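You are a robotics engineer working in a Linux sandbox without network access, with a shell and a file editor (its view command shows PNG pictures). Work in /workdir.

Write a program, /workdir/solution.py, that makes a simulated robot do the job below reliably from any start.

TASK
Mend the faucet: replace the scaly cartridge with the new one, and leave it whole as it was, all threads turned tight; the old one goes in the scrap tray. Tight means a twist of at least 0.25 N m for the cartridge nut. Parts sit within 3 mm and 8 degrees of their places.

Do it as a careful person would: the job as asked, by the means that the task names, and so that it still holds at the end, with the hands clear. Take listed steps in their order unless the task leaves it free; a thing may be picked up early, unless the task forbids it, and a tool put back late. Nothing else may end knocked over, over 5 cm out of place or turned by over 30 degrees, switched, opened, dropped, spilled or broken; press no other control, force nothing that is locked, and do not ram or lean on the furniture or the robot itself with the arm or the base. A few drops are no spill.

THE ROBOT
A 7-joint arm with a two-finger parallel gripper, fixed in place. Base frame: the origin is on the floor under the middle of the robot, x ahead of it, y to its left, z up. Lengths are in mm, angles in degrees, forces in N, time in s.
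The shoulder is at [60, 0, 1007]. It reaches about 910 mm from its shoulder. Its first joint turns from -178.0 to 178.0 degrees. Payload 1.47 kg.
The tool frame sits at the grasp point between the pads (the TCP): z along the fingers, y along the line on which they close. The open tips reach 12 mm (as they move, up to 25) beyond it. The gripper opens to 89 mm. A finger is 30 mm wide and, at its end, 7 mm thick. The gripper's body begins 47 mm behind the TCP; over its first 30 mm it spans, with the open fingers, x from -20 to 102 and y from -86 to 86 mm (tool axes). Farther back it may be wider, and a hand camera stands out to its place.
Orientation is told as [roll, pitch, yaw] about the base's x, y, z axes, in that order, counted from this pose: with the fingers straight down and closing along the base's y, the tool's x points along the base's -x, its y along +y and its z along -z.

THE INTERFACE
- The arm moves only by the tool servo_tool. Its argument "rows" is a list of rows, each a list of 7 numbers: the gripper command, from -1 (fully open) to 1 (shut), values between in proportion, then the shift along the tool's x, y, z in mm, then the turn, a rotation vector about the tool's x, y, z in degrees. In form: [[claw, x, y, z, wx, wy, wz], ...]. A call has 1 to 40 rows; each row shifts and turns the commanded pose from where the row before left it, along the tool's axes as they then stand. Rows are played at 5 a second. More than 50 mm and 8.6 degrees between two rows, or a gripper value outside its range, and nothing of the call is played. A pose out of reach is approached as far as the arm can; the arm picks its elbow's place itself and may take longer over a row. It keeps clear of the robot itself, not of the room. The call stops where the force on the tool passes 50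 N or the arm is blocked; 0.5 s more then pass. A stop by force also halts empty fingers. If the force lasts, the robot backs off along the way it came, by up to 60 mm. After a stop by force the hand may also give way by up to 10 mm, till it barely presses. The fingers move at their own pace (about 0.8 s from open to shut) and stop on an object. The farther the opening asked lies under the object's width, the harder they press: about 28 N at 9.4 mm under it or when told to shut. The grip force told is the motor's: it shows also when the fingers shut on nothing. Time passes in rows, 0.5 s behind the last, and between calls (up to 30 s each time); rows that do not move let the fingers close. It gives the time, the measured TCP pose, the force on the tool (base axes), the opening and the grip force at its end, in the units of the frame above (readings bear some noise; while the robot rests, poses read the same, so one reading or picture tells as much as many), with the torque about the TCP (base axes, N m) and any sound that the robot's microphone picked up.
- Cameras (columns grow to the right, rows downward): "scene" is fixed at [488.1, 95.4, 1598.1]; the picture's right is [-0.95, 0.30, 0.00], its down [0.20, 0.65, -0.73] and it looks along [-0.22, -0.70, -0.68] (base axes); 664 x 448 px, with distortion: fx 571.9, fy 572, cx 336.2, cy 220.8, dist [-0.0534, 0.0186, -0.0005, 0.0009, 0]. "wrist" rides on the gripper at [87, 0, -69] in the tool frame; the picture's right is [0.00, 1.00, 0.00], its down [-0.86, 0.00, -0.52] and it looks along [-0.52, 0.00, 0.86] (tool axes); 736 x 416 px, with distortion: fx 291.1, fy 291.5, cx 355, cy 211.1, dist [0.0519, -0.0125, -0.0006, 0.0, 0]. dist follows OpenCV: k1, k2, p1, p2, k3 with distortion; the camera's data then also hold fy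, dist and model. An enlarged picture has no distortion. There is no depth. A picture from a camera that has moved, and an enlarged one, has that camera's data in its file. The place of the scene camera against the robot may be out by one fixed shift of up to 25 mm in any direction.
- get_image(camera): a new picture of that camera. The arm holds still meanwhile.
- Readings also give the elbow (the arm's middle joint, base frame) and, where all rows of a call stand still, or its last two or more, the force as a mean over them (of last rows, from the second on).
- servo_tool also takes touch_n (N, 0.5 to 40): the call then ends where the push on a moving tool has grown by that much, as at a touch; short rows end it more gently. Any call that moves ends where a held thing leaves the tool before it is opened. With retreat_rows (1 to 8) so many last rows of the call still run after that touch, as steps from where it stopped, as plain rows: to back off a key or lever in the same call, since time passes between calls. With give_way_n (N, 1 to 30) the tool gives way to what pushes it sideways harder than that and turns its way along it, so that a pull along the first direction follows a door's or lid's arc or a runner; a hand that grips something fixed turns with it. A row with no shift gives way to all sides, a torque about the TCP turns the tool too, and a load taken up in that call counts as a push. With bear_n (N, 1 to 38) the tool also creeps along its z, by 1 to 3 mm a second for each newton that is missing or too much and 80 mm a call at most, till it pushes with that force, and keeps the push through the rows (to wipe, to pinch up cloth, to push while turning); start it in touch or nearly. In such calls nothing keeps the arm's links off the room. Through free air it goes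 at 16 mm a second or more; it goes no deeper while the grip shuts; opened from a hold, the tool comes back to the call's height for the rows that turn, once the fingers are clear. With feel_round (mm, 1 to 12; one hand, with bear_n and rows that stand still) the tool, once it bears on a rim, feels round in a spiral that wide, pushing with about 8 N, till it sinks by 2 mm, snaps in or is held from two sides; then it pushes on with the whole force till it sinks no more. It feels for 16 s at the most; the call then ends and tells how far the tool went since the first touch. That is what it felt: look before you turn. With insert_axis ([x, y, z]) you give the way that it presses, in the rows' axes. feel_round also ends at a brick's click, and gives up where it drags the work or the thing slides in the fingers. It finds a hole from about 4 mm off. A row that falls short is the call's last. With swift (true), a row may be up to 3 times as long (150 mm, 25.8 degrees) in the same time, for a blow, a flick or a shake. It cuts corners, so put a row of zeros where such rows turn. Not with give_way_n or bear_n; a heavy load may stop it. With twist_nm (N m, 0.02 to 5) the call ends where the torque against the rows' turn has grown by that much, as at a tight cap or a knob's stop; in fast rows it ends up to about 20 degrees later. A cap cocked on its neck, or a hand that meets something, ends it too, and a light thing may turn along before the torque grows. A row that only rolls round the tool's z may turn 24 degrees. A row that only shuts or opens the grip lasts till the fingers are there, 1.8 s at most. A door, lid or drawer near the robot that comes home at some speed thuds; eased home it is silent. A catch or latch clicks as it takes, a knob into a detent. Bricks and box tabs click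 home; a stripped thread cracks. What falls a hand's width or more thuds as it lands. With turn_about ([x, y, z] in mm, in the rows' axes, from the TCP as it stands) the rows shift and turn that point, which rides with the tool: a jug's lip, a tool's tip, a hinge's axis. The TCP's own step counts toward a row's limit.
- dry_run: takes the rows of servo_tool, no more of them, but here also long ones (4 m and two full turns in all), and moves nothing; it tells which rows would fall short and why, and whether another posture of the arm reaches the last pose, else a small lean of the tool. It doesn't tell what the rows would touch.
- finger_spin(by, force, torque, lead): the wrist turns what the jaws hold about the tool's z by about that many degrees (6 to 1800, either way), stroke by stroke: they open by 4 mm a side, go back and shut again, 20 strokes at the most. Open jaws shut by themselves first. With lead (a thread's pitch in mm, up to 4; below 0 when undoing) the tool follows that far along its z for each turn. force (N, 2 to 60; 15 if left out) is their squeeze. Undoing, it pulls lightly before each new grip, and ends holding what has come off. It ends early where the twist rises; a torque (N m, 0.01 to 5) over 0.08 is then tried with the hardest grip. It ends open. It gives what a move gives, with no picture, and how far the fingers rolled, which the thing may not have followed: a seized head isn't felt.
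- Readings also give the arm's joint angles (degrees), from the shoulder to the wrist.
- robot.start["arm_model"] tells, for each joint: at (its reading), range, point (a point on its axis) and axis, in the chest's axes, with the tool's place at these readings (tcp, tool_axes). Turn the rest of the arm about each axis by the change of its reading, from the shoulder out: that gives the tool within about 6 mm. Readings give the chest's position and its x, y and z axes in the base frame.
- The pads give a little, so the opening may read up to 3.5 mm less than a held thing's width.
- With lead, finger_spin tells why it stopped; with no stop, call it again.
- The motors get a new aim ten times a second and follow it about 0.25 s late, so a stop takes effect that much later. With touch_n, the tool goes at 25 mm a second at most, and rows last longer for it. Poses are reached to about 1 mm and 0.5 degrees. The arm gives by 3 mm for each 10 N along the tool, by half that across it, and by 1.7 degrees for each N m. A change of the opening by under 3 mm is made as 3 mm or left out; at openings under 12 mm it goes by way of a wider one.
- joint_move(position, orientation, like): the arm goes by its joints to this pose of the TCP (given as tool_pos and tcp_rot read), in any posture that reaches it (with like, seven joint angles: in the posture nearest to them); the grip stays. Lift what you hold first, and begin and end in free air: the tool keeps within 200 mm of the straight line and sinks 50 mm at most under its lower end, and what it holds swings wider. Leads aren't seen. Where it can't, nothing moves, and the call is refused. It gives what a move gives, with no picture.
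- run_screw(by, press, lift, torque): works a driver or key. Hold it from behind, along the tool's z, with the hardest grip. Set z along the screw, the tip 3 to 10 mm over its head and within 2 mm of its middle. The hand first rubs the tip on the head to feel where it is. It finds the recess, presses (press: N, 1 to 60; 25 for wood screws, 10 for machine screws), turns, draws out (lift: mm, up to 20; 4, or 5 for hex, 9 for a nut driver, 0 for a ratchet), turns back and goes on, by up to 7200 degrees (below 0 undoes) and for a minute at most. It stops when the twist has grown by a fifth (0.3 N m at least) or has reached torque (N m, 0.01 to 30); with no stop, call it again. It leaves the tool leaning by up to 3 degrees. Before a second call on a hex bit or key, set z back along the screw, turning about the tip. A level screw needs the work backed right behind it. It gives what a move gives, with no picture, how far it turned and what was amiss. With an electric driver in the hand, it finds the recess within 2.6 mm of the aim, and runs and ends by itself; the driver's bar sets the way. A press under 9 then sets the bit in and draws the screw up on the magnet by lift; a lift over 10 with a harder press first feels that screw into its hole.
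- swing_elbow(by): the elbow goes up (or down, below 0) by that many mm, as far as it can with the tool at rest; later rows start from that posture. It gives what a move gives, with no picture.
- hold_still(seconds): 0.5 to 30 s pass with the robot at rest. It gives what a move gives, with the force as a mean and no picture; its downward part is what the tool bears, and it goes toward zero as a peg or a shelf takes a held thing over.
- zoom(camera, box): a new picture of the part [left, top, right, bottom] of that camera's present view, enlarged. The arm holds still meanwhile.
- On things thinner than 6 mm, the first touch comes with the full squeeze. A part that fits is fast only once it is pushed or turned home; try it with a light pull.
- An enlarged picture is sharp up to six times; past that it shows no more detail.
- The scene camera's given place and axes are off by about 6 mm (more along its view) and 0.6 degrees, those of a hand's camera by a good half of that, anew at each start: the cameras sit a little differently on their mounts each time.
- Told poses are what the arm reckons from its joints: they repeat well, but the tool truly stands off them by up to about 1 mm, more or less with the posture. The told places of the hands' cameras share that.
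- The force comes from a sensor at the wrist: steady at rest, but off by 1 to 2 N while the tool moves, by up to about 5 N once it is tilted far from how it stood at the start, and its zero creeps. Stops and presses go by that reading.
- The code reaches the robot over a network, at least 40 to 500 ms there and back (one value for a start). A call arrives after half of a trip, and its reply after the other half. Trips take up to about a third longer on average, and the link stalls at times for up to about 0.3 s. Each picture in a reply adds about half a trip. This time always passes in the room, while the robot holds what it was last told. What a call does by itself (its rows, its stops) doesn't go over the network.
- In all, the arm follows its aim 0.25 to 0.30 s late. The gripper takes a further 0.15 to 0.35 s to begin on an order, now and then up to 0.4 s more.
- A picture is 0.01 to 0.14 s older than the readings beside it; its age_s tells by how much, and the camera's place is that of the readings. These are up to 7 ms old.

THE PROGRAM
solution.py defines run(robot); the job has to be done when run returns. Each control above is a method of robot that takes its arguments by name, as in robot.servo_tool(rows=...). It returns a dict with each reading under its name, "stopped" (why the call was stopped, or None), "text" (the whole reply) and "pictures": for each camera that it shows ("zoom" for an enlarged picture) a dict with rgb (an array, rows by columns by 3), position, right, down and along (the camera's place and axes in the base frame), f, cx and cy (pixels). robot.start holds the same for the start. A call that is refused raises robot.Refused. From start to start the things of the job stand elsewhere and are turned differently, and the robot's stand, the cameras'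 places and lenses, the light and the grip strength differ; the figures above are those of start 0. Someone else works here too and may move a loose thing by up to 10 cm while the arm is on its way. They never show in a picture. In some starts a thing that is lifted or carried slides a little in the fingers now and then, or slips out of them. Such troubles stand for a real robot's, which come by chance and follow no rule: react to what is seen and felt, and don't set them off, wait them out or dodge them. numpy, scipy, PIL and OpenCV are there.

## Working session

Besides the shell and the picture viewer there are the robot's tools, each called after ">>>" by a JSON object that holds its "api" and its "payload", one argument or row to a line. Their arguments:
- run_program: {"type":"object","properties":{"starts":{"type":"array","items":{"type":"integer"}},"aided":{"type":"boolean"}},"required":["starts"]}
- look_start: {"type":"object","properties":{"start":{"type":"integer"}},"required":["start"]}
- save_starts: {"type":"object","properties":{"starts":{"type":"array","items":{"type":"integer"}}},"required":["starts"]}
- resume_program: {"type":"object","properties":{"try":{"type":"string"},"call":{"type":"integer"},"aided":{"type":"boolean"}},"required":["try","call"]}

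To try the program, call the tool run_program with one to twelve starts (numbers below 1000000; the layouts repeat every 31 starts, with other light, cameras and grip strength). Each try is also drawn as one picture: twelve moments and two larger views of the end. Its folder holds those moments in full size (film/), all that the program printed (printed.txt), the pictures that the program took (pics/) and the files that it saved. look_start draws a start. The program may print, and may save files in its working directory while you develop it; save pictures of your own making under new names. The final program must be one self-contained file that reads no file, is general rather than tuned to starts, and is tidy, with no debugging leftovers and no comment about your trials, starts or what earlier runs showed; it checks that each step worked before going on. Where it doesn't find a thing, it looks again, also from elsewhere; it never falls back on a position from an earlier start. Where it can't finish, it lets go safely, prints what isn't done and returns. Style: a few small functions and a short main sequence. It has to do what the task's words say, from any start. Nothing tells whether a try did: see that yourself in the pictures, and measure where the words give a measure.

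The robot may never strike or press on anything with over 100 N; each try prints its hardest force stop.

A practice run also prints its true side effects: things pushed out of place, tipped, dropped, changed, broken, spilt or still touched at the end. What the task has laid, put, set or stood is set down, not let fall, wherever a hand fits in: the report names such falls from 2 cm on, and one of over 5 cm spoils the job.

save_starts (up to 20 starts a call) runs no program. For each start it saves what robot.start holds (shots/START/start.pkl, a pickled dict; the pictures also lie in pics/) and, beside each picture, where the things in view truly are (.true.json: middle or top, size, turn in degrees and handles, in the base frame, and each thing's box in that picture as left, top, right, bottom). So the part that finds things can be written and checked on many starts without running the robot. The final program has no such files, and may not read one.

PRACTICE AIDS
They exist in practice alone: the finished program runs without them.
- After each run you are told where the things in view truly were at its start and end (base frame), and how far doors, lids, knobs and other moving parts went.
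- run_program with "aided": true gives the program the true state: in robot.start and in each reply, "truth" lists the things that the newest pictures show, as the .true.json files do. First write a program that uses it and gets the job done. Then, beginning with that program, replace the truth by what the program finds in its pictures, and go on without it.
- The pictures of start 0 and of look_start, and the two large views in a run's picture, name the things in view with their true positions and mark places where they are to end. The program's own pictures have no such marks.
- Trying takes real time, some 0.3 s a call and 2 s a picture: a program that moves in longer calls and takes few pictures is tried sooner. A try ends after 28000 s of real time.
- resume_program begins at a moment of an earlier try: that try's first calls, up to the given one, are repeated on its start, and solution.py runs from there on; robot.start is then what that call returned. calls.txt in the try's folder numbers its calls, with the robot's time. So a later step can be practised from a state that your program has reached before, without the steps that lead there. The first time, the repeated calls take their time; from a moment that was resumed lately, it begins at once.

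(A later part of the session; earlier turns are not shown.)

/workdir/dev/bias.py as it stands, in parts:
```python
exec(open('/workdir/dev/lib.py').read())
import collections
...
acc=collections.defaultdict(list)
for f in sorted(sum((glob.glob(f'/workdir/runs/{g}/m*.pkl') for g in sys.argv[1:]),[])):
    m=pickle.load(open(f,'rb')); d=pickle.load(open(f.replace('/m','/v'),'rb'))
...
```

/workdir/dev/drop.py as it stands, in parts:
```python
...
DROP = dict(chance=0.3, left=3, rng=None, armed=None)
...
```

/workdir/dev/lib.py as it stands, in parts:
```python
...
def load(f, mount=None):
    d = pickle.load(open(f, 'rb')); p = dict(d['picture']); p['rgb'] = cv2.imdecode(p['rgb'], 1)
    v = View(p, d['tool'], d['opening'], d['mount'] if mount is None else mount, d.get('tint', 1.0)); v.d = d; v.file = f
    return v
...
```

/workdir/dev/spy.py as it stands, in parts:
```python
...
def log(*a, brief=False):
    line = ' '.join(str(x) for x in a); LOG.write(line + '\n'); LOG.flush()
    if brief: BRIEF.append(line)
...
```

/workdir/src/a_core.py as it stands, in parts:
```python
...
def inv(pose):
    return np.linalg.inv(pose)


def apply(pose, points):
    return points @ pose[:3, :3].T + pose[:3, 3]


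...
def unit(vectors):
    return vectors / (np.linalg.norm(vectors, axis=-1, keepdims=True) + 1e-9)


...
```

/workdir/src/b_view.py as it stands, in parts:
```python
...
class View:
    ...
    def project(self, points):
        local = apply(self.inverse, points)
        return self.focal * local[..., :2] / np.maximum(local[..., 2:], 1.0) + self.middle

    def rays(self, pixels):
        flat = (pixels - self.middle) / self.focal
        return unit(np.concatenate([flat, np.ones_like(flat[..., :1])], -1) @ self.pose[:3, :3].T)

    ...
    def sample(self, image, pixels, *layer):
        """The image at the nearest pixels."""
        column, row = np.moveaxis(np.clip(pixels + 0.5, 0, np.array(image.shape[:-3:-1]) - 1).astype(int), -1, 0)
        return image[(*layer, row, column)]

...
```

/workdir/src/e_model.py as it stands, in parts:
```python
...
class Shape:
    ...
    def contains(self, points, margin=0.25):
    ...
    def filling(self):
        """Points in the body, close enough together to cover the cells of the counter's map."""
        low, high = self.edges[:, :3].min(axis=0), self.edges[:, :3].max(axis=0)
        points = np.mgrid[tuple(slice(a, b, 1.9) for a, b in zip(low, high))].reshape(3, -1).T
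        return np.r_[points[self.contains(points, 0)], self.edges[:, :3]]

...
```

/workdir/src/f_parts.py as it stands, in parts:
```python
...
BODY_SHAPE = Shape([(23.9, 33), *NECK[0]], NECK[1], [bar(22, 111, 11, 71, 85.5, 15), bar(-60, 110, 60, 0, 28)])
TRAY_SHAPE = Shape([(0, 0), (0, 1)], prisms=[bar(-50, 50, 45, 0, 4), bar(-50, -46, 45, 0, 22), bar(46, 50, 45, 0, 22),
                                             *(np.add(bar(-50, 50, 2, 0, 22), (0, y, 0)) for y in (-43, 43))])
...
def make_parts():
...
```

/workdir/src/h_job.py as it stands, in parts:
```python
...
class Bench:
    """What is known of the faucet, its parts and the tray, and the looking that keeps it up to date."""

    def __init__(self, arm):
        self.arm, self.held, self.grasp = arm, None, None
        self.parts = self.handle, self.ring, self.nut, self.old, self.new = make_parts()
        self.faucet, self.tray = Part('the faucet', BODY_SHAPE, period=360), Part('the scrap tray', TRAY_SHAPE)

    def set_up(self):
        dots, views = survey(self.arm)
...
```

>>> {"api": "run_program", "payload": {
  "starts": [0,1,4,6,8,9,13,14],
  "aided": true
}}

```text
start 0: the program ran to its end; ended at 596 s after 255 calls; force stops 0; side effects: none; picture: runs/025_start0/film.png
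truly, at the start (base frame, mm): new cartridge middle [335.0, -475.0, 860.0], turned -81.0 degrees; faucet handle middle [529.0, -440.0, 983.0], turned -135.0 degrees; cover ring middle [506.0, -463.0, 960.0], turned -135.0 degrees; mixer scrap top [344.0, -638.0, 824.0], turned -106.0 degrees
truly, at the end (base frame, mm): faucet handle middle [528.0, -440.0, 983.0], turned -134.0 degrees; cover ring middle [505.0, -463.0, 960.0], turned 171.0 degrees; scaly cartridge middle [344.0, -631.0, 864.0], turned -159.0 degrees; mixer scrap top [344.0, -638.0, 824.0], turned -106.0 degrees; scrap tray middle [344.0, -638.0, 831.0], turned -106.0 degrees; towel tongs middle [542.0, -620.0, 828.0], turned -135.0 degrees; sprung arm of the tongs middle [551.0, -649.0, 828.0], turned to 12.0 degrees (shut 0.0, open 12.0); spare faucet body middle [526.0, -443.0, 886.0], turned -135.0 degrees; hair dryer middle [621.0, -791.0, 853.0], turned -135.0 degrees; hair dryer switch middle [588.0, -832.0, 872.0], slid to 0.0 (shut 0.0, open 18.0); lipstick cap middle [686.0, -502.0, 871.0], turned -135.0 degrees; lipstick middle [686.0, -502.0, 853.0], turned -135.0 degrees; right bench drawer middle [539.0, -536.0, 669.0], slid to 0.0 (shut 0.0, open 400.0); straightener arm middle [759.0, -681.0, 872.0], turned to -9.0 degrees (shut -9.0, open 0.0)
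truly, parts that move: sprung arm of the tongs turns from 0 (shut) to 12 (open) degrees: 12 at the start, 12 to 12 on the way, 12 at the end; straightener arm turns from -9 (shut) to 0 (open) degrees: -9 at the start, -9 to -9 on the way, -9 at the end; right bench drawer slides from 0 (shut) to 400 (open) mm: 0 at the start, 0 to 0 on the way, 0 at the end; hair dryer switch slides from 0 (shut) to 18 (open) mm: 0 at the start, 0 to 0 on the way, 0 at the end
The faucet is mended and the old cartridge is in the scrap tray.
1 troubles

start 1: the program ran to its end; ended at 629 s after 239 calls; force stops 0; side effects: none; picture: runs/025_start1/film.png
truly, at the start (base frame, mm): new cartridge middle [481.0, -329.0, 860.0], turned -175.0 degrees; faucet handle middle [599.0, -369.0, 983.0], turned -135.0 degrees; cover ring middle [576.0, -392.0, 960.0], turned -135.0 degrees; mixer scrap top [410.0, -525.0, 824.0], turned -78.0 degrees
truly, at the end (base frame, mm): faucet handle middle [599.0, -369.0, 983.0], turned -136.0 degrees; cover ring middle [576.0, -391.0, 960.0], turned -170.0 degrees; scaly cartridge middle [410.0, -525.0, 864.0], turned -161.0 degrees; mixer scrap top [410.0, -525.0, 824.0], turned -78.0 degrees; scrap tray middle [410.0, -525.0, 831.0], turned -78.0 degrees; towel tongs middle [614.0, -550.0, 828.0], turned -134.0 degrees; sprung arm of the tongs middle [623.0, -579.0, 828.0], turned to 12.0 degrees (shut 0.0, open 12.0); spare faucet body middle [596.0, -371.0, 886.0], turned -136.0 degrees; hair dryer middle [691.0, -721.0, 853.0], turned -135.0 degrees; hair dryer switch middle [659.0, -761.0, 872.0], slid to 0.0 (shut 0.0, open 18.0); lipstick cap middle [757.0, -431.0, 871.0], turned -135.0 degrees;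 lipstick middle [757.0, -431.0, 853.0], turned -135.0 degrees; right bench drawer middle [610.0, -465.0, 669.0], slid to 0.0 (shut 0.0, open 400.0)
truly, parts that move: sprung arm of the tongs turns from 0 (shut) to 12 (open) degrees: 12 at the start, 12 to 12 on the way, 12 at the end; straightener arm turns from -9 (shut) to 0 (open) degrees: -9 at the start, -9 to -9 on the way, -9 at the end; makeup mirror head turns from 0 (shut) to 35 (open) degrees: -0 at the start, -0 to -0 on the way, -0 at the end; right bench drawer slides from 0 (shut) to 400 (open) mm: 0 at the start, 0 to 0 on the way, 0 at the end; hair dryer switch slides from 0 (shut) to 18 (open) mm: 0 at the start, 0 to 0 on the way, 0 at the end
The faucet is mended and the old cartridge is in the scrap tray.
1 troubles

start 4: the program ran to its end; ended at 704 s after 286 calls; force stops 0; side effects: none; picture: runs/025_start4/film.png
truly, at the start (base frame, mm): new cartridge middle [402.0, -354.0, 860.0], turned -88.0 degrees; faucet handle middle [493.0, -405.0, 983.0], turned -135.0 degrees; cover ring middle [470.0, -428.0, 960.0], turned -135.0 degrees; mixer scrap top [301.0, -584.0, 824.0], turned 159.0 degrees
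truly, at the end (base frame, mm): faucet handle middle [493.0, -405.0, 983.0], turned -135.0 degrees; cover ring middle [470.0, -428.0, 960.0], turned -127.0 degrees; scaly cartridge middle [298.0, -581.0, 864.0], turned -142.0 degrees; mixer scrap top [301.0, -584.0, 824.0], turned 159.0 degrees; scrap tray middle [301.0, -584.0, 831.0], turned 159.0 degrees; towel tongs middle [507.0, -585.0, 828.0], turned -135.0 degrees; sprung arm of the tongs middle [516.0, -614.0, 828.0], turned to 12.0 degrees (shut 0.0, open 12.0); spare faucet body middle [491.0, -407.0, 886.0], turned -135.0 degrees; hair dryer middle [585.0, -756.0, 853.0], turned -135.0 degrees; hair dryer switch middle [553.0, -797.0, 872.0], slid to 0.0 (shut 0.0, open 18.0); lipstick cap middle [651.0, -467.0, 871.0], turned -135.0 degrees; lipstick middle [651.0, -467.0, 853.0], turned -135.0 degrees; right bench drawer middle [504.0, -500.0, 669.0], slid to 0.0 (shut 0.0, open 400.0)
truly, parts that move: sprung arm of the tongs turns from 0 (shut) to 12 (open) degrees: 12 at the start, 12 to 12 on the way, 12 at the end; straightener arm turns from -9 (shut) to 0 (open) degrees: -9 at the start, -9 to -9 on the way, -9 at the end; right bench drawer slides from 0 (shut) to 400 (open) mm: 0 at the start, 0 to 0 on the way, 0 at the end; hair dryer switch slides from 0 (shut) to 18 (open) mm: 0 at the start, 0 to 0 on the way, 0 at the end
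The faucet is mended and the old cartridge is in the scrap tray.
1 troubles

start 6: the program ran to its end; ended at 535 s after 223 calls; force stops 0; side effects: none; picture: runs/025_start6/film.png
truly, at the start (base frame, mm): new cartridge middle [460.0, -356.0, 860.0], turned -166.0 degrees; faucet handle middle [599.0, -369.0, 983.0], turned -135.0 degrees; cover ring middle [576.0, -392.0, 960.0], turned -135.0 degrees; mixer scrap top [416.0, -480.0, 824.0], turned -49.0 degrees; scrap tray middle [416.0, -480.0, 831.0], turned -49.0 degrees; spare faucet body middle [597.0, -372.0, 886.0], turned -135.0 degrees
truly, at the end (base frame, mm): faucet handle middle [599.0, -369.0, 983.0], turned -136.0 degrees; cover ring middle [576.0, -392.0, 960.0], turned -170.0 degrees; scaly cartridge middle [418.0, -476.0, 864.0], turned -151.0 degrees; mixer scrap top [416.0, -480.0, 824.0], turned -49.0 degrees; scrap tray middle [416.0, -480.0, 831.0], turned -49.0 degrees; spare faucet body middle [597.0, -372.0, 886.0], turned -135.0 degrees; towel tongs middle [613.0, -549.0, 828.0], turned -135.0 degrees; sprung arm of the tongs middle [622.0, -578.0, 828.0], turned to 12.0 degrees (shut 0.0, open 12.0); hair dryer middle [691.0, -721.0, 853.0], turned -135.0 degrees; lipstick cap middle [757.0, -431.0, 871.0], turned -135.0 degrees; lipstick middle [757.0, -431.0, 853.0], turned -135.0 degrees; right bench drawer middle [610.0, -465.0, 669.0], slid to 0.0 (shut 0.0, open 400.0); hair dryer switch middle [659.0, -761.0, 872.0], slid to 0.0 (shut 0.0, open 18.0); makeup sponge middle [817.0, -392.0, 834.0]
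truly, parts that move: sprung arm of the tongs turns from 0 (shut) to 12 (open) degrees: 12 at the start, 12 to 12 on the way, 12 at the end; straightener arm turns from -9 (shut) to 0 (open) degrees: -9 at the start, -9 to -9 on the way, -9 at the end; makeup mirror head turns from 0 (shut) to 35 (open) degrees: -0 at the start, -0 to -0 on the way, -0 at the end; right bench drawer slides from 0 (shut) to 400 (open) mm: 0 at the start, 0 to 0 on the way, 0 at the end; hair dryer switch slides from 0 (shut) to 18 (open) mm: 0 at the start, 0 to 0 on the way, 0 at the end
The faucet is mended and the old cartridge is in the scrap tray.
1 troubles

start 8: the program ran to its end; ended at 782 s after 361 calls; force stops 0; side effects: none; picture: runs/025_start8/film.png
truly, at the start (base frame, mm): new cartridge middle [260.0, -438.0, 860.0], turned -160.0 degrees; faucet handle middle [458.0, -440.0, 983.0], turned -135.0 degrees; cover ring middle [435.0, -463.0, 960.0], turned -135.0 degrees; mixer scrap top [243.0, -606.0, 824.0], turned 137.0 degrees
truly, at the end (base frame, mm): new cartridge middle [434.0, -463.0, 950.0], turned -144.0 degrees; faucet handle middle [618.0, -316.0, 834.0], turned -123.0 degrees; cartridge nut middle [472.0, -430.0, 928.0], turned -47.0 degrees; cover ring middle [375.0, -583.0, 828.0], turned 146.0 degrees; scaly cartridge middle [300.0, -490.0, 838.0], turned 26.0 degrees; mixer scrap top [243.0, -606.0, 824.0], turned 137.0 degrees; spare faucet body middle [455.0, -443.0, 886.0], turned -135.0 degrees; scrap tray middle [243.0, -606.0, 831.0], turned 137.0 degrees; towel tongs middle [472.0, -620.0, 828.0], turned -135.0 degrees; sprung arm of the tongs middle [480.0, -649.0, 828.0], turned to 12.0 degrees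 (shut 0.0, open 12.0); lipstick cap middle [615.0, -502.0, 871.0], turned -135.0 degrees; lipstick middle [615.0, -502.0, 853.0], turned -135.0 degrees; hair dryer middle [550.0, -791.0, 853.0], turned -135.0 degrees; makeup sponge middle [675.0, -463.0, 834.0]; hair dryer switch middle [518.0, -832.0, 872.0], slid to 0.0 (shut 0.0, open 18.0)
truly, parts that move: sprung arm of the tongs turns from 0 (shut) to 12 (open) degrees: 12 at the start, 12 to 12 on the way, 12 at the end; straightener arm turns from -9 (shut) to 0 (open) degrees: -9 at the start, -9 to -9 on the way, -9 at the end; hair dryer switch slides from 0 (shut) to 18 (open) mm: 0 at the start, 0 to 0 on the way, 0 at the end
Stopped, as the cartridge nut: there is no room to grip the cartridge nut. Not done: screw the nut tight; snap the cover ring on; put the handle on; see that the old cartridge is still in the tray
10 troubles

start 9: the program ran to its end; ended at 660 s after 294 calls; force stops 0; side effects: none; picture: runs/025_start9/film.png
truly, at the start (base frame, mm): new cartridge middle [386.0, -417.0, 860.0], turned 103.0 degrees; faucet handle middle [564.0, -405.0, 983.0], turned -135.0 degrees; cover ring middle [541.0, -428.0, 960.0], turned -135.0 degrees; mixer scrap top [391.0, -544.0, 824.0], turned -127.0 degrees
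truly, at the end (base frame, mm): faucet handle middle [564.0, -404.0, 983.0], turned -135.0 degrees; cover ring middle [541.0, -428.0, 960.0], turned -111.0 degrees; scaly cartridge middle [391.0, -541.0, 864.0], turned -139.0 degrees; mixer scrap top [391.0, -544.0, 824.0], turned -127.0 degrees; scrap tray middle [391.0, -544.0, 831.0], turned -127.0 degrees; spare faucet body middle [561.0, -407.0, 886.0], turned -135.0 degrees
truly, parts that move: sprung arm of the tongs turns from 0 (shut) to 12 (open) degrees: 12 at the start, 12 to 12 on the way, 12 at the end; straightener arm turns from -9 (shut) to 0 (open) degrees: -9 at the start, -9 to -9 on the way, -9 at the end; makeup mirror head turns from 0 (shut) to 35 (open) degrees: -0 at the start, -0 to -0 on the way, -0 at the end; hair dryer switch slides from 0 (shut) to 18 (open) mm: 0 at the start, 0 to 0 on the way, 0 at the end
The faucet is mended and the old cartridge is in the scrap tray.
3 troubles

start 13: the program ran to its end; ended at 500 s after 225 calls; force stops 0; side effects: none; picture: runs/025_start13/film.png
truly, at the start (base frame, mm): new cartridge middle [238.0, -427.0, 860.0], turned 94.0 degrees; faucet handle middle [387.0, -440.0, 983.0], turned -135.0 degrees; cover ring middle [364.0, -463.0, 960.0], turned -135.0 degrees; mixer scrap top [175.0, -551.0, 824.0], turned -110.0 degrees
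truly, at the end (base frame, mm): faucet handle middle [564.0, -315.0, 834.0], turned -125.0 degrees; cartridge nut middle [608.0, -431.0, 830.0], turned 101.0 degrees; cover ring middle [289.0, -584.0, 828.0], turned 173.0 degrees; scaly cartridge middle [175.0, -550.0, 864.0], turned -157.0 degrees; mixer scrap top [175.0, -551.0, 824.0], turned -110.0 degrees; lipstick cap middle [545.0, -502.0, 871.0], turned -135.0 degrees; makeup sponge middle [641.0, -474.0, 834.0]; lipstick middle [545.0, -502.0, 853.0], turned -135.0 degrees; wax pot middle [729.0, -387.0, 864.0], turned -169.0 degrees; face cream lid middle [679.0, -566.0, 866.0], turned -135.0 degrees; face cream jar middle [679.0, -566.0, 844.0], turned -135.0 degrees; wax warmer dial middle [830.0, -469.0, 857.0], turned to 0.0 degrees (shut 0.0, open 180.0); spare faucet body middle [385.0, -443.0, 886.0], turned -135.0 degrees; straightener arm middle [618.0, -681.0, 872.0], turned to -9.0 degrees (shut -9.0, open 0.0); mirror light key middle [756.0, -643.0, 839.0], slid to -0.0 (shut 0.0, open 3.0); towel tongs middle [401.0, -620.0, 828.0], turned -135.0 degrees
truly, parts that move: sprung arm of the tongs turns from 0 (shut) to 12 (open) degrees: 12 at the start, 12 to 12 on the way, 12 at the end; straightener arm turns from -9 (shut) to 0 (open) degrees: -9 at the start, -9 to -9 on the way, -9 at the end; right bench drawer slides from 0 (shut) to 400 (open) mm: 0 at the start, 0 to 0 on the way, 0 at the end; hair dryer switch slides from 0 (shut) to 18 (open) mm: 0 at the start, 0 to 0 on the way, 0 at the end; wax warmer dial turns from 0 (shut) to 180 (open) degrees: 0 at the start, 0 to 0 on the way, 0 at the end; mirror light key slides from 0 (shut) to 3 (open) mm: -0 at the start, -0 to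 -0 on the way, -0 at the end
Stopped, as the cartridge nut: there is no room to grip the cartridge nut. Not done: screw the nut tight; snap the cover ring on; put the handle on; see that the old cartridge is still in the tray
12 troubles

start 14: the program ran to its end; ended at 849 s after 276 calls; force stops 0; side effects: none; picture: runs/025_start14/film.png
truly, at the start (base frame, mm): new cartridge middle [381.0, -335.0, 860.0], turned -62.0 degrees; faucet handle middle [529.0, -299.0, 983.0], turned -135.0 degrees; cover ring middle [506.0, -322.0, 960.0], turned -135.0 degrees; mixer scrap top [363.0, -470.0, 824.0], turned -66.0 degrees
truly, at the end (base frame, mm): faucet handle middle [527.0, -298.0, 983.0], turned -132.0 degrees; cover ring middle [506.0, -322.0, 960.0], turned -128.0 degrees; scaly cartridge middle [364.0, -471.0, 864.0], turned -165.0 degrees; mixer scrap top [363.0, -470.0, 824.0], turned -66.0 degrees; scrap tray middle [363.0, -470.0, 831.0], turned -66.0 degrees; towel tongs middle [542.0, -479.0, 828.0], turned -135.0 degrees; sprung arm of the tongs middle [551.0, -508.0, 828.0], turned to 12.0 degrees (shut 0.0, open 12.0); spare faucet body middle [525.0, -301.0, 886.0], turned -131.0 degrees; hair dryer middle [621.0, -650.0, 853.0], turned -135.0 degrees; hair dryer switch middle [588.0, -691.0, 872.0], slid to 0.0 (shut 0.0, open 18.0); lipstick cap middle [686.0, -360.0, 871.0], turned -135.0 degrees; lipstick middle [686.0, -360.0, 853.0], turned -135.0 degrees; right bench drawer middle [539.0, -394.0, 669.0], slid to 0.0 (shut 0.0, open 400.0); straightener arm middle [759.0, -540.0, 872.0], turned to -9.0 degrees (shut -9.0, open 0.0); makeup sponge middle [746.0, -322.0, 834.0]
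truly, parts that move: sprung arm of the tongs turns from 0 (shut) to 12 (open) degrees: 12 at the start, 12 to 12 on the way, 12 at the end; straightener arm turns from -9 (shut) to 0 (open) degrees: -9 at the start, -9 to -9 on the way, -9 at the end; right bench drawer slides from 0 (shut) to 400 (open) mm: 0 at the start, 0 to 0 on the way, 0 at the end; hair dryer switch slides from 0 (shut) to 18 (open) mm: 0 at the start, 0 to 0 on the way, 0 at the end
The faucet is mended and the old cartridge is in the scrap tray.
3 troubles
```

```bash
cd /workdir; cat > dev/ev.sh <<'E'
# events of runs: drops, troubles, searches, and measures that needed a scan or found a crooked part
for r in "$@"; do echo "== $r"; awk '/DROP|TROUBLE|search|feel_round/ {print; next} /measure ->/ { if ($0 !~ / n1 / || $0 !~ /true slant [0-5]$/) print }' /workdir/runs/$r/log.txt | sed 's/ \+/ /g; s/\[ /[/g; s/ \]/]/g; s/measure -> the //; s/tool_pos.*since the first touch://; s/| stopped in row 2//; s/; the commanded.*//; s/: it sank and.*//; s/ t[0-9]*\]/]/; s/TROUBLE in/!!/' | cut -c1-150 | awk '{k=$0; sub(/^[^ ]* /,"",k); if (k ~ /^!!/ && c[k]++ >1) next; print}'; done
E
sh dev/ev.sh 025_start0 025_start1 025_start4 025_start6 025_start8 025_start9 025_start13 025_start14
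```

```text
== 025_start0
[31] search the new cartridge
[143] DROP the cartridge nut at [19.3 -0.6 194.4]
[147] !! go: the cartridge nut slipped out of the fingers
[153] cartridge nut v153 False first 0.10 best 0.25 n15 [19.1 -0.5 194.1] slant 0.3 yaw -106 | err [-157.4 -214. 174.3] true slant 96
[153] search the cartridge nut
[157] cartridge nut v157 True first 0.74 best 0.74 n1 [282. 39.1 18.5] slant 96.9 yaw -149 | err [1.5 -0.8 -1.2] true slant 96
[160] cartridge nut v160 True first 0.82 best 0.82 n1 [282.2 41.8 17.9] slant 97.0 yaw -149 | err [-0.3 1.2 -1.8] true slant 96
[166] cartridge nut v166 True first 0.72 best 0.72 n1 HELD lean -96.2 [283.4 41.5 57.2] slant 96.3 yaw -150 | err [-0.2 1.9 -1.5] true slant 96
[167] cartridge nut v167 True first 0.71 best 0.71 n1 HELD lean -96.2 [283.4 41.6 57.1] slant 96.3 yaw -150 | err [-0.3 1.9 -1.6] true slant 96
[169] cartridge nut v169 True first 0.70 best 0.70 n1 HELD lean -96.2 [338.9 66.2 42.8] slant 61.0 yaw 164 | err [0.8 1.5 -1.] true slant 61
[176] cartridge nut v176 True first 0.08 best 0.85 n29 [314.4 48.9 8.9] slant 1.5 yaw 48 | err [-0.4 1. -1.8] true slant 0
[234] handle v234 True first 0.58 best 0.82 n29 [204.7 12.4 14.9] slant 0.7 yaw 45 | err [0.2 0.9 -0.7] true slant 0
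== 025_start1
[31] search the new cartridge
[126] new cartridge v126 True first 0.42 best 0.82 n15 HELD lean 0.5 [-0.8 -0.7 176.4] slant 1.3 yaw -6 | err [-0.3 -0.2 -1.9] true slant 2
[144] DROP the cartridge nut at [-20.1 -0.3 195.1]
[148] !! go: the cartridge nut slipped out of the fingers
[154] cartridge nut v154 False first 0.17 best 0.24 n15 [-20.3 -0.4 195.1] slant 0.4 yaw 117 | err [46. 154.1 183.8] true slant 0
[154] search the cartridge nut
[190] cartridge nut v190 True first 0.42 best 0.90 n15 [0.1 -0.4 133.1] slant 0.6 yaw 97 | err [-0.7 -1.3 -1.2] true slant 0
== 025_start4
[31] search the new cartridge
[143] DROP the cartridge nut at [-0. 0.4 195.5]
[147] !! go: the cartridge nut slipped out of the fingers
[153] cartridge nut v153 False first 0.11 best 0.18 n15 [-0. 0.4 195.4] slant 0.1 yaw 108 | err [-0.4 0.9 57.6] true slant 0
[153] search the cartridge nut
[157] cartridge nut v157 False first 0.28 best 0.44 n29 [10.4 -138.3 18.7] slant 99.9 yaw -135 | err [104.8 -90.2 -119.] true slant 0
[174] cartridge nut v174 True first 0.40 best 0.86 n15 [-0.1 -0.3 134.4] slant 0.1 yaw 87 | err [-0. 0.2 0.5] true slant 0
== 025_start6
[31] search the new cartridge
[99] old cartridge v99 True first 0.60 best 0.60 n15 [0.3 0.4 130.1] slant 1.0 yaw 39 | err [-0.1 -0.2 0.1] true slant 0
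[143] DROP the cartridge nut at [0.4 -0.2 193.9]
[147] !! go: the cartridge nut slipped out of the fingers
[153] cartridge nut v153 False first 0.09 best 0.43 n15 [0.4 -0.2 194.] slant 2.1 yaw -8 | err [-0.1 -0.4 57.3] true slant 0
[153] search the cartridge nut
[157] cartridge nut v157 False first 0.34 best 0.34 n29 [-174.2 -132.2 19.1] slant 104.5 yaw -138 | err [-30.9 -217.7 -117.6] true slant 0
== 025_start8
[31] search the new cartridge
[145] DROP the cartridge nut at [19.8 -0.3 194.6]
[149] !! go: the cartridge nut slipped out of the fingers
[155] cartridge nut v155 False first 0.12 best 0.25 n15 [19.8 -0.4 194.6] slant 0.1 yaw -169 | err [-23. -18.4 86.6] true slant 104
[155] search the cartridge nut
[159] cartridge nut v159 False first 0.26 best 0.43 n29 [-284.1 53.1 18.2] slant 91.5 yaw 31 | err [-276.9 -193.8 -89.9] true slant 104
[160] cartridge nut v160 True first 0.47 best 0.50 n15 [0.2 0. 135.] slant 1.2 yaw 48 | err [-37.4 -31.8 26.9] true slant 104
[164] cartridge nut v164 True first 0.32 best 0.51 n15 [-2.7 2.7 127.] slant 40.9 yaw 52 | err [-41.1 -32.3 18.8] true slant 104
[164] !! reach_for: there is no room to grip the cartridge nut
[170] cartridge nut v170 False first 0.46 best 0.50 n15 [-2.7 2.7 127.] slant 40.9 yaw 52 | err [-41.1 -32.1 18.9] true slant 104
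[170] search the cartridge nut
[174] cartridge nut v174 False first 0.21 best 0.32 n29 [10.1 -138.1 18.9] slant 100.4 yaw -133 | err [67. -123.3 -89.2] true slant 104
[175] cartridge nut v175 True first 0.44 best 0.56 n15 [-0.4 0.2 132.2] slant 2.6 yaw 65 | err [-37.7 -32.3 24.1] true slant 104
[179] cartridge nut v179 False first 0.43 best 0.44 n15 [-0.4 0.2 132.2] slant 2.6 yaw 65 | err [-37.6 -32. 24.] true slant 104
[179] search the cartridge nut
[183] cartridge nut v183 False first 0.37 best 0.37 n29 [-235.5 35.4 9.1] slant 12.7 yaw 34 | err [-230.2 -171.4 -99.1] true slant 104
[184] cartridge nut v184 True first 0.43 best 0.56 n15 [-0.6 -0.1 134.1] slant 1.6 yaw 80 | err [-37.5 -32.4 26.] true slant 104
[188] cartridge nut v188 False first 0.43 best 0.46 n15 [-0.6 -0.1 134.1] slant 1.6 yaw 80 | err [-37.7 -32.7 25.9] true slant 104
[188] search the cartridge nut
[192] cartridge nut v192 False first 0.29 best 0.33 n29 [-235.1 36.6 8.8] slant 13.0 yaw 32 | err [-230.4 -171.4 -99.4] true slant 104
[193] cartridge nut v193 True first 0.45 best 0.53 n15 [-0.3 0. 131.3] slant 1.4 yaw 79 | err [-37.6 -32.4 23.1] true slant 104
[193] !! find: the cartridge nut could not be made out from close by
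[199] cartridge nut v199 False first 0.34 best 0.48 n15 [-0.3 0. 131.3] slant 1.4 yaw 79 | err [-37.7 -32.2 23.2] true slant 104
[199] search the cartridge nut
[203] cartridge nut v203 False first 0.32 best 0.37 n29 [-235.4 35.2 9.] slant 14.0 yaw 33 | err [-230.3 -171.6 -99.1] true slant 104
[204] cartridge nut v204 True first 0.44 best 0.54 n15 [1. 0.2 132.3] slant 9.1 yaw 79 | err [-36.9 -31.2 24.2] true slant 104
[208] cartridge nut v208 False first 0.45 best 0.46 n15 [1. 0.2 132.3] slant 9.1 yaw 78 | err [-36.7 -31.4 24.] true slant 104
[208] search the cartridge nut
[212] cartridge nut v212 False first 0.26 best 0.42 n29 [82.8 28.5 47.] slant 101.0 yaw 47 | err [1.6 46.3 -61.2] true slant 104
[213] cartridge nut v213 True first 0.42 best 0.54 n15 [-0.3 0.3 132.] slant 2.3 yaw 71 | err [-37.7 -32.2 23.8] true slant 104
[217] cartridge nut v217 False first 0.44 best 0.44 n15 [-0.3 0.3 132.] slant 2.3 yaw 71 | err [-37.6 -32.2 23.8] true slant 104
[217] search the cartridge nut
[221] cartridge nut v221 False first 0.28 best 0.30 n29 [-234.9 36.5 9.3] slant 11.5 yaw 35 | err [-229.9 -171.3 -98.8] true slant 104
[222] cartridge nut v222 True first 0.39 best 0.53 n15 [-0.6 0.1 133.9] slant 1.0 yaw 33 | err [-37.7 -32.5 25.8] true slant 104
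[222] !! find: the cartridge nut could not be made out from close by
[228] cartridge nut v228 False first 0.36 best 0.48 n15 [-0.6 0.1 133.9] slant 1.0 yaw 33 | err [-37.8 -32.5 25.7] true slant 104
[228] search the cartridge nut
[232] cartridge nut v232 False first 0.29 best 0.29 n29 [-235. 36.2 9.] slant 12.3 yaw 35 | err [-229.9 -171.6 -99.1] true slant 104
[233] cartridge nut v233 True first 0.44 best 0.53 n15 [-0.2 0.3 133.2] slant 2.0 yaw 43 | err [-37.7 -32.1 25.1] true slant 104
[237] cartridge nut v237 False first 0.37 best 0.44 n15 [-0.2 0.3 133.2] slant 2.0 yaw 43 | err [-37.7 -32.1 25.1] true slant 104
[237] search the cartridge nut
[241] cartridge nut v241 False first 0.40 best 0.48 n29 [-221. -17.2 16.8] slant 93.1 yaw 47 | err [-182.4 -199.8 -91.3] true slant 104
[242] cartridge nut v242 True first 0.47 best 0.52 n15 [-0.4 0.2 133.3] slant 1.6 yaw 38 | err [-37.7 -32.3 25.2] true slant 104
[246] cartridge nut v246 False first 0.44 best 0.47 n15 [-0.4 0.2 133.3] slant 1.6 yaw 38 | err [-37.4 -32.3 25.2] true slant 104
[246] search the cartridge nut
[250] cartridge nut v250 False first 0.33 best 0.37 n29 [-234.8 36.6 9.1] slant 11.0 yaw 34 | err [-229.8 -171.1 -99.] true slant 104
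[251] cartridge nut v251 True first 0.43 best 0.55 n15 [-0.1 0.8 131.9] slant 3.8 yaw 80 | err [-37.6 -31.6 23.7] true slant 104
[257] cartridge nut v257 True first 0.40 best 0.55 n15 [3.1 -0.8 126.2] slant 29.6 yaw 111 | err [-34.4 -30.5 18.1] true slant 104
[257] !! reach_for: there is no room to grip the cartridge nut
[263] cartridge nut v263 False first 0.35 best 0.35 n15 [3.1 -0.8 126.2] slant 29.6 yaw 112 | err [-34.6 -30.7 18.1] true slant 104
[263] search the cartridge nut
[267] cartridge nut v267 False first 0.32 best 0.37 n29 [-234.4 35.2 9.8] slant 12.9 yaw 37 | err [-229.5 -171.1 -98.3] true slant 104
[268] cartridge nut v268 False first 0.48 best 0.50 n15 [-0. -0. 142.5] slant 0.0 yaw 44 | err [-37.4 -32.2 34.4] true slant 104
[269] cartridge nut v269 False first 0.33 best 0.34 n29 [56.7 -3.6 46.8] slant 99.5 yaw -25 | err [5.6 4.9 -61.3] true slant 104
[270] cartridge nut v270 False first 0.24 best 0.29 n29 [-281.6 52.3 18.] slant 94.2 yaw 34 | err [-275.1 -191.9 -90.1] true slant 104
[273] cartridge nut v273 False first 0.33 best 0.42 n29 [51.6 -12.1 47.] slant 94.2 yaw 143 | err [7.2 -4.1 -61.1] true slant 104
[274] cartridge nut v274 False first 0.35 best 0.49 n15 [-0. -0. 142.5] slant 0.0 yaw 44 | err [-38.1 -31.5 34.4] true slant 104
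[275] cartridge nut v275 False first 0.28 best 0.40 n29 [23. -247.4 19.2] slant 99.9 yaw 123 | err [151.5 -192.2 -88.9] true slant 104
[276] cartridge nut v276 False first 0.11 best 0.34 n29 [47.6 8. 46.7] slant 93.1 yaw 46 | err [-9.6 7.5 -61.5] true slant 104
[279] cartridge nut v279 False first 0.28 best 0.42 n29 [27.5 -245.3 19.2] slant 110.8 yaw -38 | err [154.6 -187.4 -88.9] true slant 104
[280] cartridge nut v280 False first 0.38 best 0.48 n15 [-0. -0. 142.5] slant 0.0 yaw 45 | err [-37.4 -32.2 34.4] true slant 104
[281] cartridge nut v281 False first 0.40 best 0.43 n29 [74.8 -13.4 46.6] slant 103.4 yaw -41 | err [25.3 10.8 -61.5] true slant 104
[282] cartridge nut v282 False first 0.30 best 0.38 n29 [19.2 -240.9 18.7] slant 89.0 yaw 121 | err [145.6 -190.1 -89.4] true slant 104
[285] cartridge nut v285 False first 0.26 best 0.34 n29 [22.4 -137.9 18.4] slant 98.0 yaw -134 | err [74.1 -114.6 -89.8] true slant 104
[286] cartridge nut v286 False first 0.21 best 0.33 n15 [-0. -0. 142.5] slant 0.0 yaw 45 | err [-38.8 -32.2 34.4] true slant 104
[287] cartridge nut v287 False first 0.10 best 0.34 n29 [25.9 20.3 46.4] slant 90.5 yaw 28 | err [-34.6 0.4 -61.7] true slant 104
[288] cartridge nut v288 False first 0.30 best 0.36 n29 [-195.9 35.6 20.2] slant 88.1 yaw 29 | err [-203.2 -144.6 -87.9] true slant 104
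[291] cartridge nut v291 True first 0.59 best 0.60 n29 [-235.1 38.6 4.6] slant 173.3 yaw 36 | err [-230.3 -170. -103.5] true slant 104
[294] cartridge nut v294 False first 0.11 best 0.29 n29 [-235.1 38.6 4.6] slant 173.3 yaw 36 | err [-230.3 -170. -103.5] true slant 104
[294] search the cartridge nut
[298] cartridge nut v298 True first 0.73 best 0.73 n1 [-233.6 38.6 5.] slant 172.8 yaw 27 | err [-229.3 -169. -103.2] true slant 104
[301] cartridge nut v301 False first 0.13 best 0.25 n29 [-233.6 38.6 5.] slant 172.8 yaw 27 | err [-229.3 -169. -103.2] true slant 104
[301] search the cartridge nut
[305] cartridge nut v305 True first 0.74 best 0.74 n1 [-233.7 38.2 4.8] slant 174.6 yaw 29 | err [-229. -169.4 -103.4] true slant 104
[310] cartridge nut v310 False first 0.46 best 0.46 n29 [-233.7 38.2 4.8] slant 174.6 yaw 29 | err [-229. -169.4 -103.4] true slant 104
[310] search the cartridge nut
[314] cartridge nut v314 True first 0.72 best 0.72 n1 [-234. 37.6 5.] slant 172.6 yaw 29 | err [-229.4 -169.2 -103.1] true slant 104
[317] cartridge nut v317 False first 0.09 best 0.42 n29 [-234. 37.6 5.] slant 172.6 yaw 29 | err [-229.4 -169.2 -103.1] true slant 104
[317] search the cartridge nut
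[321] cartridge nut v321 True first 0.69 best 0.69 n1 [-234.6 38.9 4.9] slant 173.9 yaw 34 | err [-230.2 -169.4 -103.2] true slant 104
[324] cartridge nut v324 False first 0.40 best 0.40 n29 [-234.6 38.9 4.9] slant 173.9 yaw 34 | err [-230.2 -169.4 -103.2] true slant 104
[324] search the cartridge nut
[328] cartridge nut v328 True first 0.63 best 0.63 n1 [-234. 37.6 5.1] slant 173.5 yaw 29 | err [-229.4 -169.2 -103.] true slant 104
[333] cartridge nut v333 True first 0.54 best 0.54 n29 [-237.5 37.1 3.5] slant 175.2 yaw 32 | err [-231.5 -171.9 -104.6] true slant 104
[338] cartridge nut v338 False first 0.15 best 0.48 n29 [-237.5 37.1 3.5] slant 175.2 yaw 32 | err [-231.5 -171.9 -104.6] true slant 104
[338] search the cartridge nut
[342] cartridge nut v342 True first 0.67 best 0.67 n1 [-234.5 37.4 4.8] slant 175.9 yaw 34 | err [-229.6 -169.7 -103.3] true slant 104
[345] cartridge nut v345 True first 0.33 best 0.60 n29 [-233.2 35.3 7.5] slant 170.4 yaw 3 | err [-227.3 -170.3 -100.7] true slant 104
[353] cartridge nut v353 False first 0.22 best 0.27 n15 HELD lean 145.2 [-233. 35.1 104.4] slant 170.4 yaw 3 | err [-227. -170.2 -3.8] true slant 104
[354] cartridge nut v354 False first 0.23 best 0.24 n15 HELD lean 145.2 [-233. 35.1 104.4] slant 170.4 yaw 3 | err [-227. -170.2 -3.8] true slant 104
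[356] cartridge nut v356 False first 0.19 best 0.34 n15 HELD lean 145.2 [-128.7 42.7 45.4] slant 80.3 yaw -159 | err [-157.8 -91.8 -62.7] true slant 1
[360] !! transfer: the cartridge nut: there is no room to grip the cartridge nut
== 025_start9
[31] search the new cartridge
[46] DROP the handle at [136. -0.9 128.4]
[50] !! go: the handle slipped out of the fingers
[55] handle v55 False first 0.21 best 0.27 n29 [136. -0.9 128.6] slant 0.8 yaw 60 | err [-34. 35.3 113.8] true slant 179
[55] search the handle
[59] handle v59 True first 0.71 best 0.71 n1 [145.5 -64.6 10.8] slant 177.1 yaw 88 | err [1.6 0.2 -4.4] true slant 179
[62] handle v62 True first 0.68 best 0.68 n1 [146. -63.4 11.1] slant 178.0 yaw 86 | err [1.8 1.3 -2.1] true slant 179
[115] DROP the old cartridge at [-114.9 0.8 79.6]
[119] !! go: the old cartridge slipped out of the fingers
[124] old cartridge v124 True first 0.13 best 0.68 n29 [-109.1 6.3 40.7] slant 0.3 yaw 0 | err [1. 1. -0.5] true slant 0
[132] DROP the old cartridge at [-184.6 25.9 82.8]
[136] !! go: the old cartridge slipped out of the fingers
[141] old cartridge v141 True first 0.10 best 0.70 n29 [-186.5 24.6 44.5] slant 0.3 yaw 0 | err [0.9 0.8 -0.6] true slant 0
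[221] handle v221 True first 0.71 best 0.71 n1 [145.5 -62.5 11.] slant 178.2 yaw 87 | err [1.3 1.1 -2.5] true slant 179
[227] handle v227 True first 0.77 best 0.77 n1 HELD lean 201.7 [146. -62.7 23.] slant 178.2 yaw 88 | err [0.1 1.3 -2.3] true slant 179
[228] handle v228 True first 0.76 best 0.76 n1 HELD lean 201.8 [146.1 -62.9 23.3] slant 178.4 yaw 88 | err [0.2 1.2 -2.1] true slant 179
[230] handle v230 True first 0.77 best 0.77 n1 HELD lean 201.3 [191.3 23.1 43.3] slant 136.5 yaw 67 | err [0.1 -0.1 -1.] true slant 136
[237] handle v237 True first 0.07 best 0.80 n29 [201.9 4.4 11.3] slant 177.9 yaw 69 | err [0. 0.1 -2.7] true slant 179
[244] handle v244 True first 0.70 best 0.70 n1 HELD lean 177.7 [202.6 4.2 24.9] slant 178.6 yaw 69 | err [0.5 1.6 -1.5] true slant 179
[245] handle v245 True first 0.69 best 0.69 n1 HELD lean 177.5 [202.7 4.1 25.1] slant 178.8 yaw 69 | err [0.5 0.6 -1.5] true slant 179
[247] handle v247 True first 0.71 best 0.71 n1 HELD lean 176.8 [191.2 24. 44.7] slant 111.8 yaw 67 | err [0.6 0.3 -2.3] true slant 113
[254] handle v254 True first 0.33 best 0.78 n29 [191.3 33.4 21.] slant 88.6 yaw 62 | err [0.3 1. -0.3] true slant 90
[261] handle v261 True first 0.63 best 0.63 n1 HELD lean 88.7 [191.4 34. 32.8] slant 88.8 yaw 62 | err [-0.3 1.5 -1.5] true slant 90
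[262] handle v262 True first 0.64 best 0.64 n1 HELD lean 88.6 [191.3 34. 32.7] slant 88.7 yaw 62 | err [-0.3 1.4 -1.6] true slant 90
[264] handle v264 True first 0.79 best 0.79 n1 HELD lean 88.4 [191.3 23.3 56.9] slant 23.3 yaw 29 | err [-0.4 1. -1.1] true slant 24
[271] handle v271 True first 0.05 best 0.68 n29 [200.2 38.4 15.5] slant 0.6 yaw 40 | err [1. 0.1 0.2] true slant 0
== 025_start13
[31] search the new cartridge
[105] !! go: the old cartridge slipped out of the fingers
[111] old cartridge v111 False first 0.11 best 0.36 n15 [-0.6 0.7 180.7] slant 0.1 yaw 45 | err [-3.1 0.1 50.6] true slant 0
[111] search the old cartridge
[115] old cartridge v115 False first 0.22 best 0.29 n29 [171.9 36.1 37.1] slant 6.6 yaw 7 | err [95.2 146.2 -92.9] true slant 0
[120] old cartridge v120 True first 0.30 best 0.62 n15 [0.2 -0.4 130.] slant 0.3 yaw 44 | err [-1.9 0.1 -0.1] true slant 0
[165] DROP the cartridge nut at [17.1 -9.1 193.4]
[169] !! go: the cartridge nut slipped out of the fingers
[175] cartridge nut v175 False first 0.08 best 0.38 n15 [17.1 -9.1 193.8] slant 0.4 yaw -170
[175] search the cartridge nut
[182] !! reach_for: there is no room to grip the cartridge nut
[187] !! reach_for: there is no room to grip the cartridge nut
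[224] !! transfer: the cartridge nut: there is no room to grip the cartridge nut
== 025_start14
[31] search the new cartridge
[86] !! go: the cartridge nut slipped out of the fingers
[92] cartridge nut v92 False first 0.15 best 0.29 n15 [0.3 1.4 190.9] slant 0.4 yaw -125 | err [-0.5 0.7 53.4] true slant 0
[92] search the cartridge nut
[96] cartridge nut v96 False first 0.27 best 0.37 n29 [-98.4 76.9 9.2] slant 19.6 yaw 50 | err [-123.7 -15.7 -128.4] true slant 0
[110] cartridge nut v110 True first 0.49 best 0.88 n15 HELD lean 0.3 [-0.3 -0. 183.7] slant 1.4 yaw -122 | err [0.9 -0.9 0.1] true slant 2
[129] !! go: the old cartridge slipped out of the fingers
[135] old cartridge v135 False first 0.10 best 0.41 n15 [0.6 -0.4 180.1] slant 0.4 yaw 49 | err [1.1 -0.9 49.6] true slant 0
[135] search the old cartridge
[139] old cartridge v139 False first 0.32 best 0.34 n29 [-113.8 -48.3 39.5] slant 5.4 yaw 0 | err [-39.4 -118.1 -91.1] true slant 0
[188] DROP the cartridge nut at [0.1 -0.4 194.5]
[192] !! go: the cartridge nut slipped out of the fingers
[198] cartridge nut v198 False first 0.06 best 0.24 n15 [-0. -0.6 194.5] slant 0.2 yaw 57 | err [0.7 -1.4 56.9] true slant 0
[198] search the cartridge nut
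[202] cartridge nut v202 False first 0.36 best 0.37 n29 [-206.4 5.9 7.3] slant 3.5 yaw -11 | err [-141.8 -150.9 -130.3] true slant 0
[219] cartridge nut v219 True first 0.43 best 0.87 n15 [0.1 0.1 133.2] slant 0.1 yaw 93 | err [0.2 -1.1 -0.5] true slant 0
[222] cover ring v222 False first 0.07 best 0.31 n29 [235.6 27.4 8.7] slant 0.3 yaw 78 | err [-16.1 -55.8 0.1] true slant 0
[222] search the cover ring
```

```bash
cd /workdir; cat > dev/colstat.py <<'E'
exec(open('/workdir/dev/lib.py').read())
import collections
NAMES = {'the handle': 'faucet handle', 'the cover ring': 'cover ring', 'the cartridge nut': 'cartridge nut', 'the old cartridge': 'scaly cartridge', 'the new cartridge': 'new cartridge'}
P={p.name:p for p in make_parts()}; SH={**{k:p.shape for k,p in P.items()},'the faucet':BODY_SHAPE,'the scrap tray':TRAY_SHAPE}
acc=collections.defaultdict(list)
for f in sorted(sum((glob.glob(f'/workdir/runs/{g}/m*.pkl') for g in sys.argv[1:]),[])):
    m=pickle.load(open(f,'rb'))
    if not m['out']: continue
    v=load(f.replace('/m','/v')); t=v.d['truth'].get(NAMES[m['part']])
    if not t: continue
    p=P[m['part']]; c=apply(m['pose'],np.array([32.5,0,14.5]) if 'handle' in p.name else p.shape.middle)
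    good=np.abs(c-t['centre']).max()<7
    pts=apply(m['pose'],p.shape.filling[::len(p.shape.filling)//300+1]); rays=unit(v.eye-pts); sight=pts[:,None]+rays[:,None]*np.geomspace(0.9,100,36)[:,None]
    seen=v.sample(v.unhidden,v.project(pts))
    for k,pose in m['parts'].items():
        if k!=p.name and pose is not None: seen&=~SH[k].contains(apply(inv(pose),sight)).any(1)
    if seen.sum()<5: print('hidden',f); continue
    r,g,b=(v.sample(np.moveaxis(cv2.GaussianBlur(v.rgb,(0,0),.8)/v.tint+10,2,0),v.project(pts[seen])[None],np.arange(3)[:,None]))
    acc[(p.name,good)].append([max(m['fits']),((g>1.3*b)&(r>1.05*g)&(r<1.7*g)).mean(),((g>1.6*b)&(r>1.05*g)&(r<1.7*g)).mean(),((b>1.45*r)&(b>1.15*g)).mean()])
for k in sorted(acc):
    a=np.array(acc[k]); print(k,len(a),'min',a.min(0),'5%',np.percentile(a,5,axis=0),'95%',np.percentile(a,95,axis=0),'max',a.max(0))
E
python dev/colstat.py '025_*' '024_*'; python dev/bias.py '025_*' | cut -c1-120
```

```text
('the cartridge nut', np.False_) 21 min [0.5 0.  0.  0. ] 5% [0.51 0.   0.   0.  ] 95% [0.73 0.   0.   0.73] max [0.74 0.04 0.   0.74]
('the cartridge nut', np.True_) 161 min [0.64 0.29 0.2  0.  ] 5% [0.76 0.52 0.45 0.  ] 95% [0.93 0.99 0.97 0.  ] max [0.95 1.   0.99 0.  ]
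('the cover ring', np.True_) 116 min [0.73 0.   0.   0.  ] 5% [0.79 0.   0.   0.  ] 95% [0.91 0.03 0.01 0.  ] max [0.92 0.06 0.02 0.  ]
('the handle', np.True_) 124 min [0.63 0.   0.   0.  ] 5% [0.71 0.   0.   0.  ] 95% [0.86 0.   0.   0.03] max [0.87 0.   0.   0.04]
('the new cartridge', np.False_) 2 min [0.55 0.21 0.19 0.09] 5% [0.55 0.21 0.19 0.09] 95% [0.58 0.24 0.22 0.16] max [0.59 0.24 0.22 0.16]
('the new cartridge', np.True_) 88 min [0.53 0.   0.   0.  ] 5% [0.59 0.07 0.06 0.02] 95% [0.83 0.15 0.13 0.42] max [0.89 0.24 0.2  0.8 ]
('the old cartridge', np.False_) 2 min [0.63 0.49 0.22 0.  ] 5% [0.63 0.49 0.22 0.  ] 95% [0.63 0.53 0.22 0.  ] max [0.63 0.53 0.22 0.  ]
('the old cartridge', np.True_) 65 min [0.54 0.13 0.07 0.  ] 5% [0.57 0.17 0.07 0.  ] 95% [0.76 0.71 0.14 0.  ] max [0.8  0.82 0.19 0.  ]
('the cartridge nut', 'counter') 29 mean [-0.45  0.5   0.46  0.9 ] sd [0.74 0.87 0.61 0.04] minfit 0.8
('the cartridge nut', 'faucet') 31 mean [-0.11  0.04  0.23  0.87] sd [0.85 0.63 0.82 0.06] minfit 0.64
('the cartridge nut', 'held') 29 mean [-0.02  0.04  0.58  0.87] sd [0.89 0.8  0.77 0.03] minfit 0.79
('the cover ring', 'counter') 15 mean [-0.02  0.12  0.32  0.89] sd [1.03 0.71 0.71 0.03] minfit 0.79
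('the cover ring', 'faucet') 15 mean [-0.03 -0.19  0.13  0.84] sd [1.19 0.79 0.68 0.05] minfit 0.73
('the cover ring', 'held') 30 mean [-0.12 -0.21  0.41  0.87] sd [1.19 0.74 0.82 0.02] minfit 0.83
('the handle', 'counter') 13 mean [ 0.18 -0.05 -0.28  0.84] sd [0.9  0.59 0.62 0.05] minfit 0.68
('the handle', 'faucet') 14 mean [ 0.31 -0.09  0.38  0.81] sd [1.02 0.78 0.57 0.02] minfit 0.77
('the handle', 'held') 27 mean [ 0.02 -0.09  0.98  0.79] sd [1.25 0.53 0.67 0.03] minfit 0.72
('the new cartridge', 'counter') 16 mean [ 0.04 -0.24  0.22  0.81] sd [1.18 1.32 0.82 0.02] minfit 0.76
('the new cartridge', 'faucet') 8 mean [ 0.12  0.14 -0.24  0.79] sd [1.01 0.83 0.63 0.02] minfit 0.76
('the new cartridge', 'held') 16 mean [-0.36  0.23  0.92  0.82] sd [0.87 0.8  0.74 0.03] minfit 0.79
('the old cartridge', 'counter') 15 mean [ 0.33 -0.2  -0.31  0.72] sd [0.99 0.7  0.75 0.03] minfit 0.68
('the old cartridge', 'faucet') 10 mean [ 0.19  0.14 -0.2   0.66] sd [1.13 0.95 0.81 0.04] minfit 0.6
('the old cartridge', 'held') 9 mean [-0.07 -0.04  0.76  0.74] sd [0.9  0.62 0.53 0.03] minfit 0.7
```

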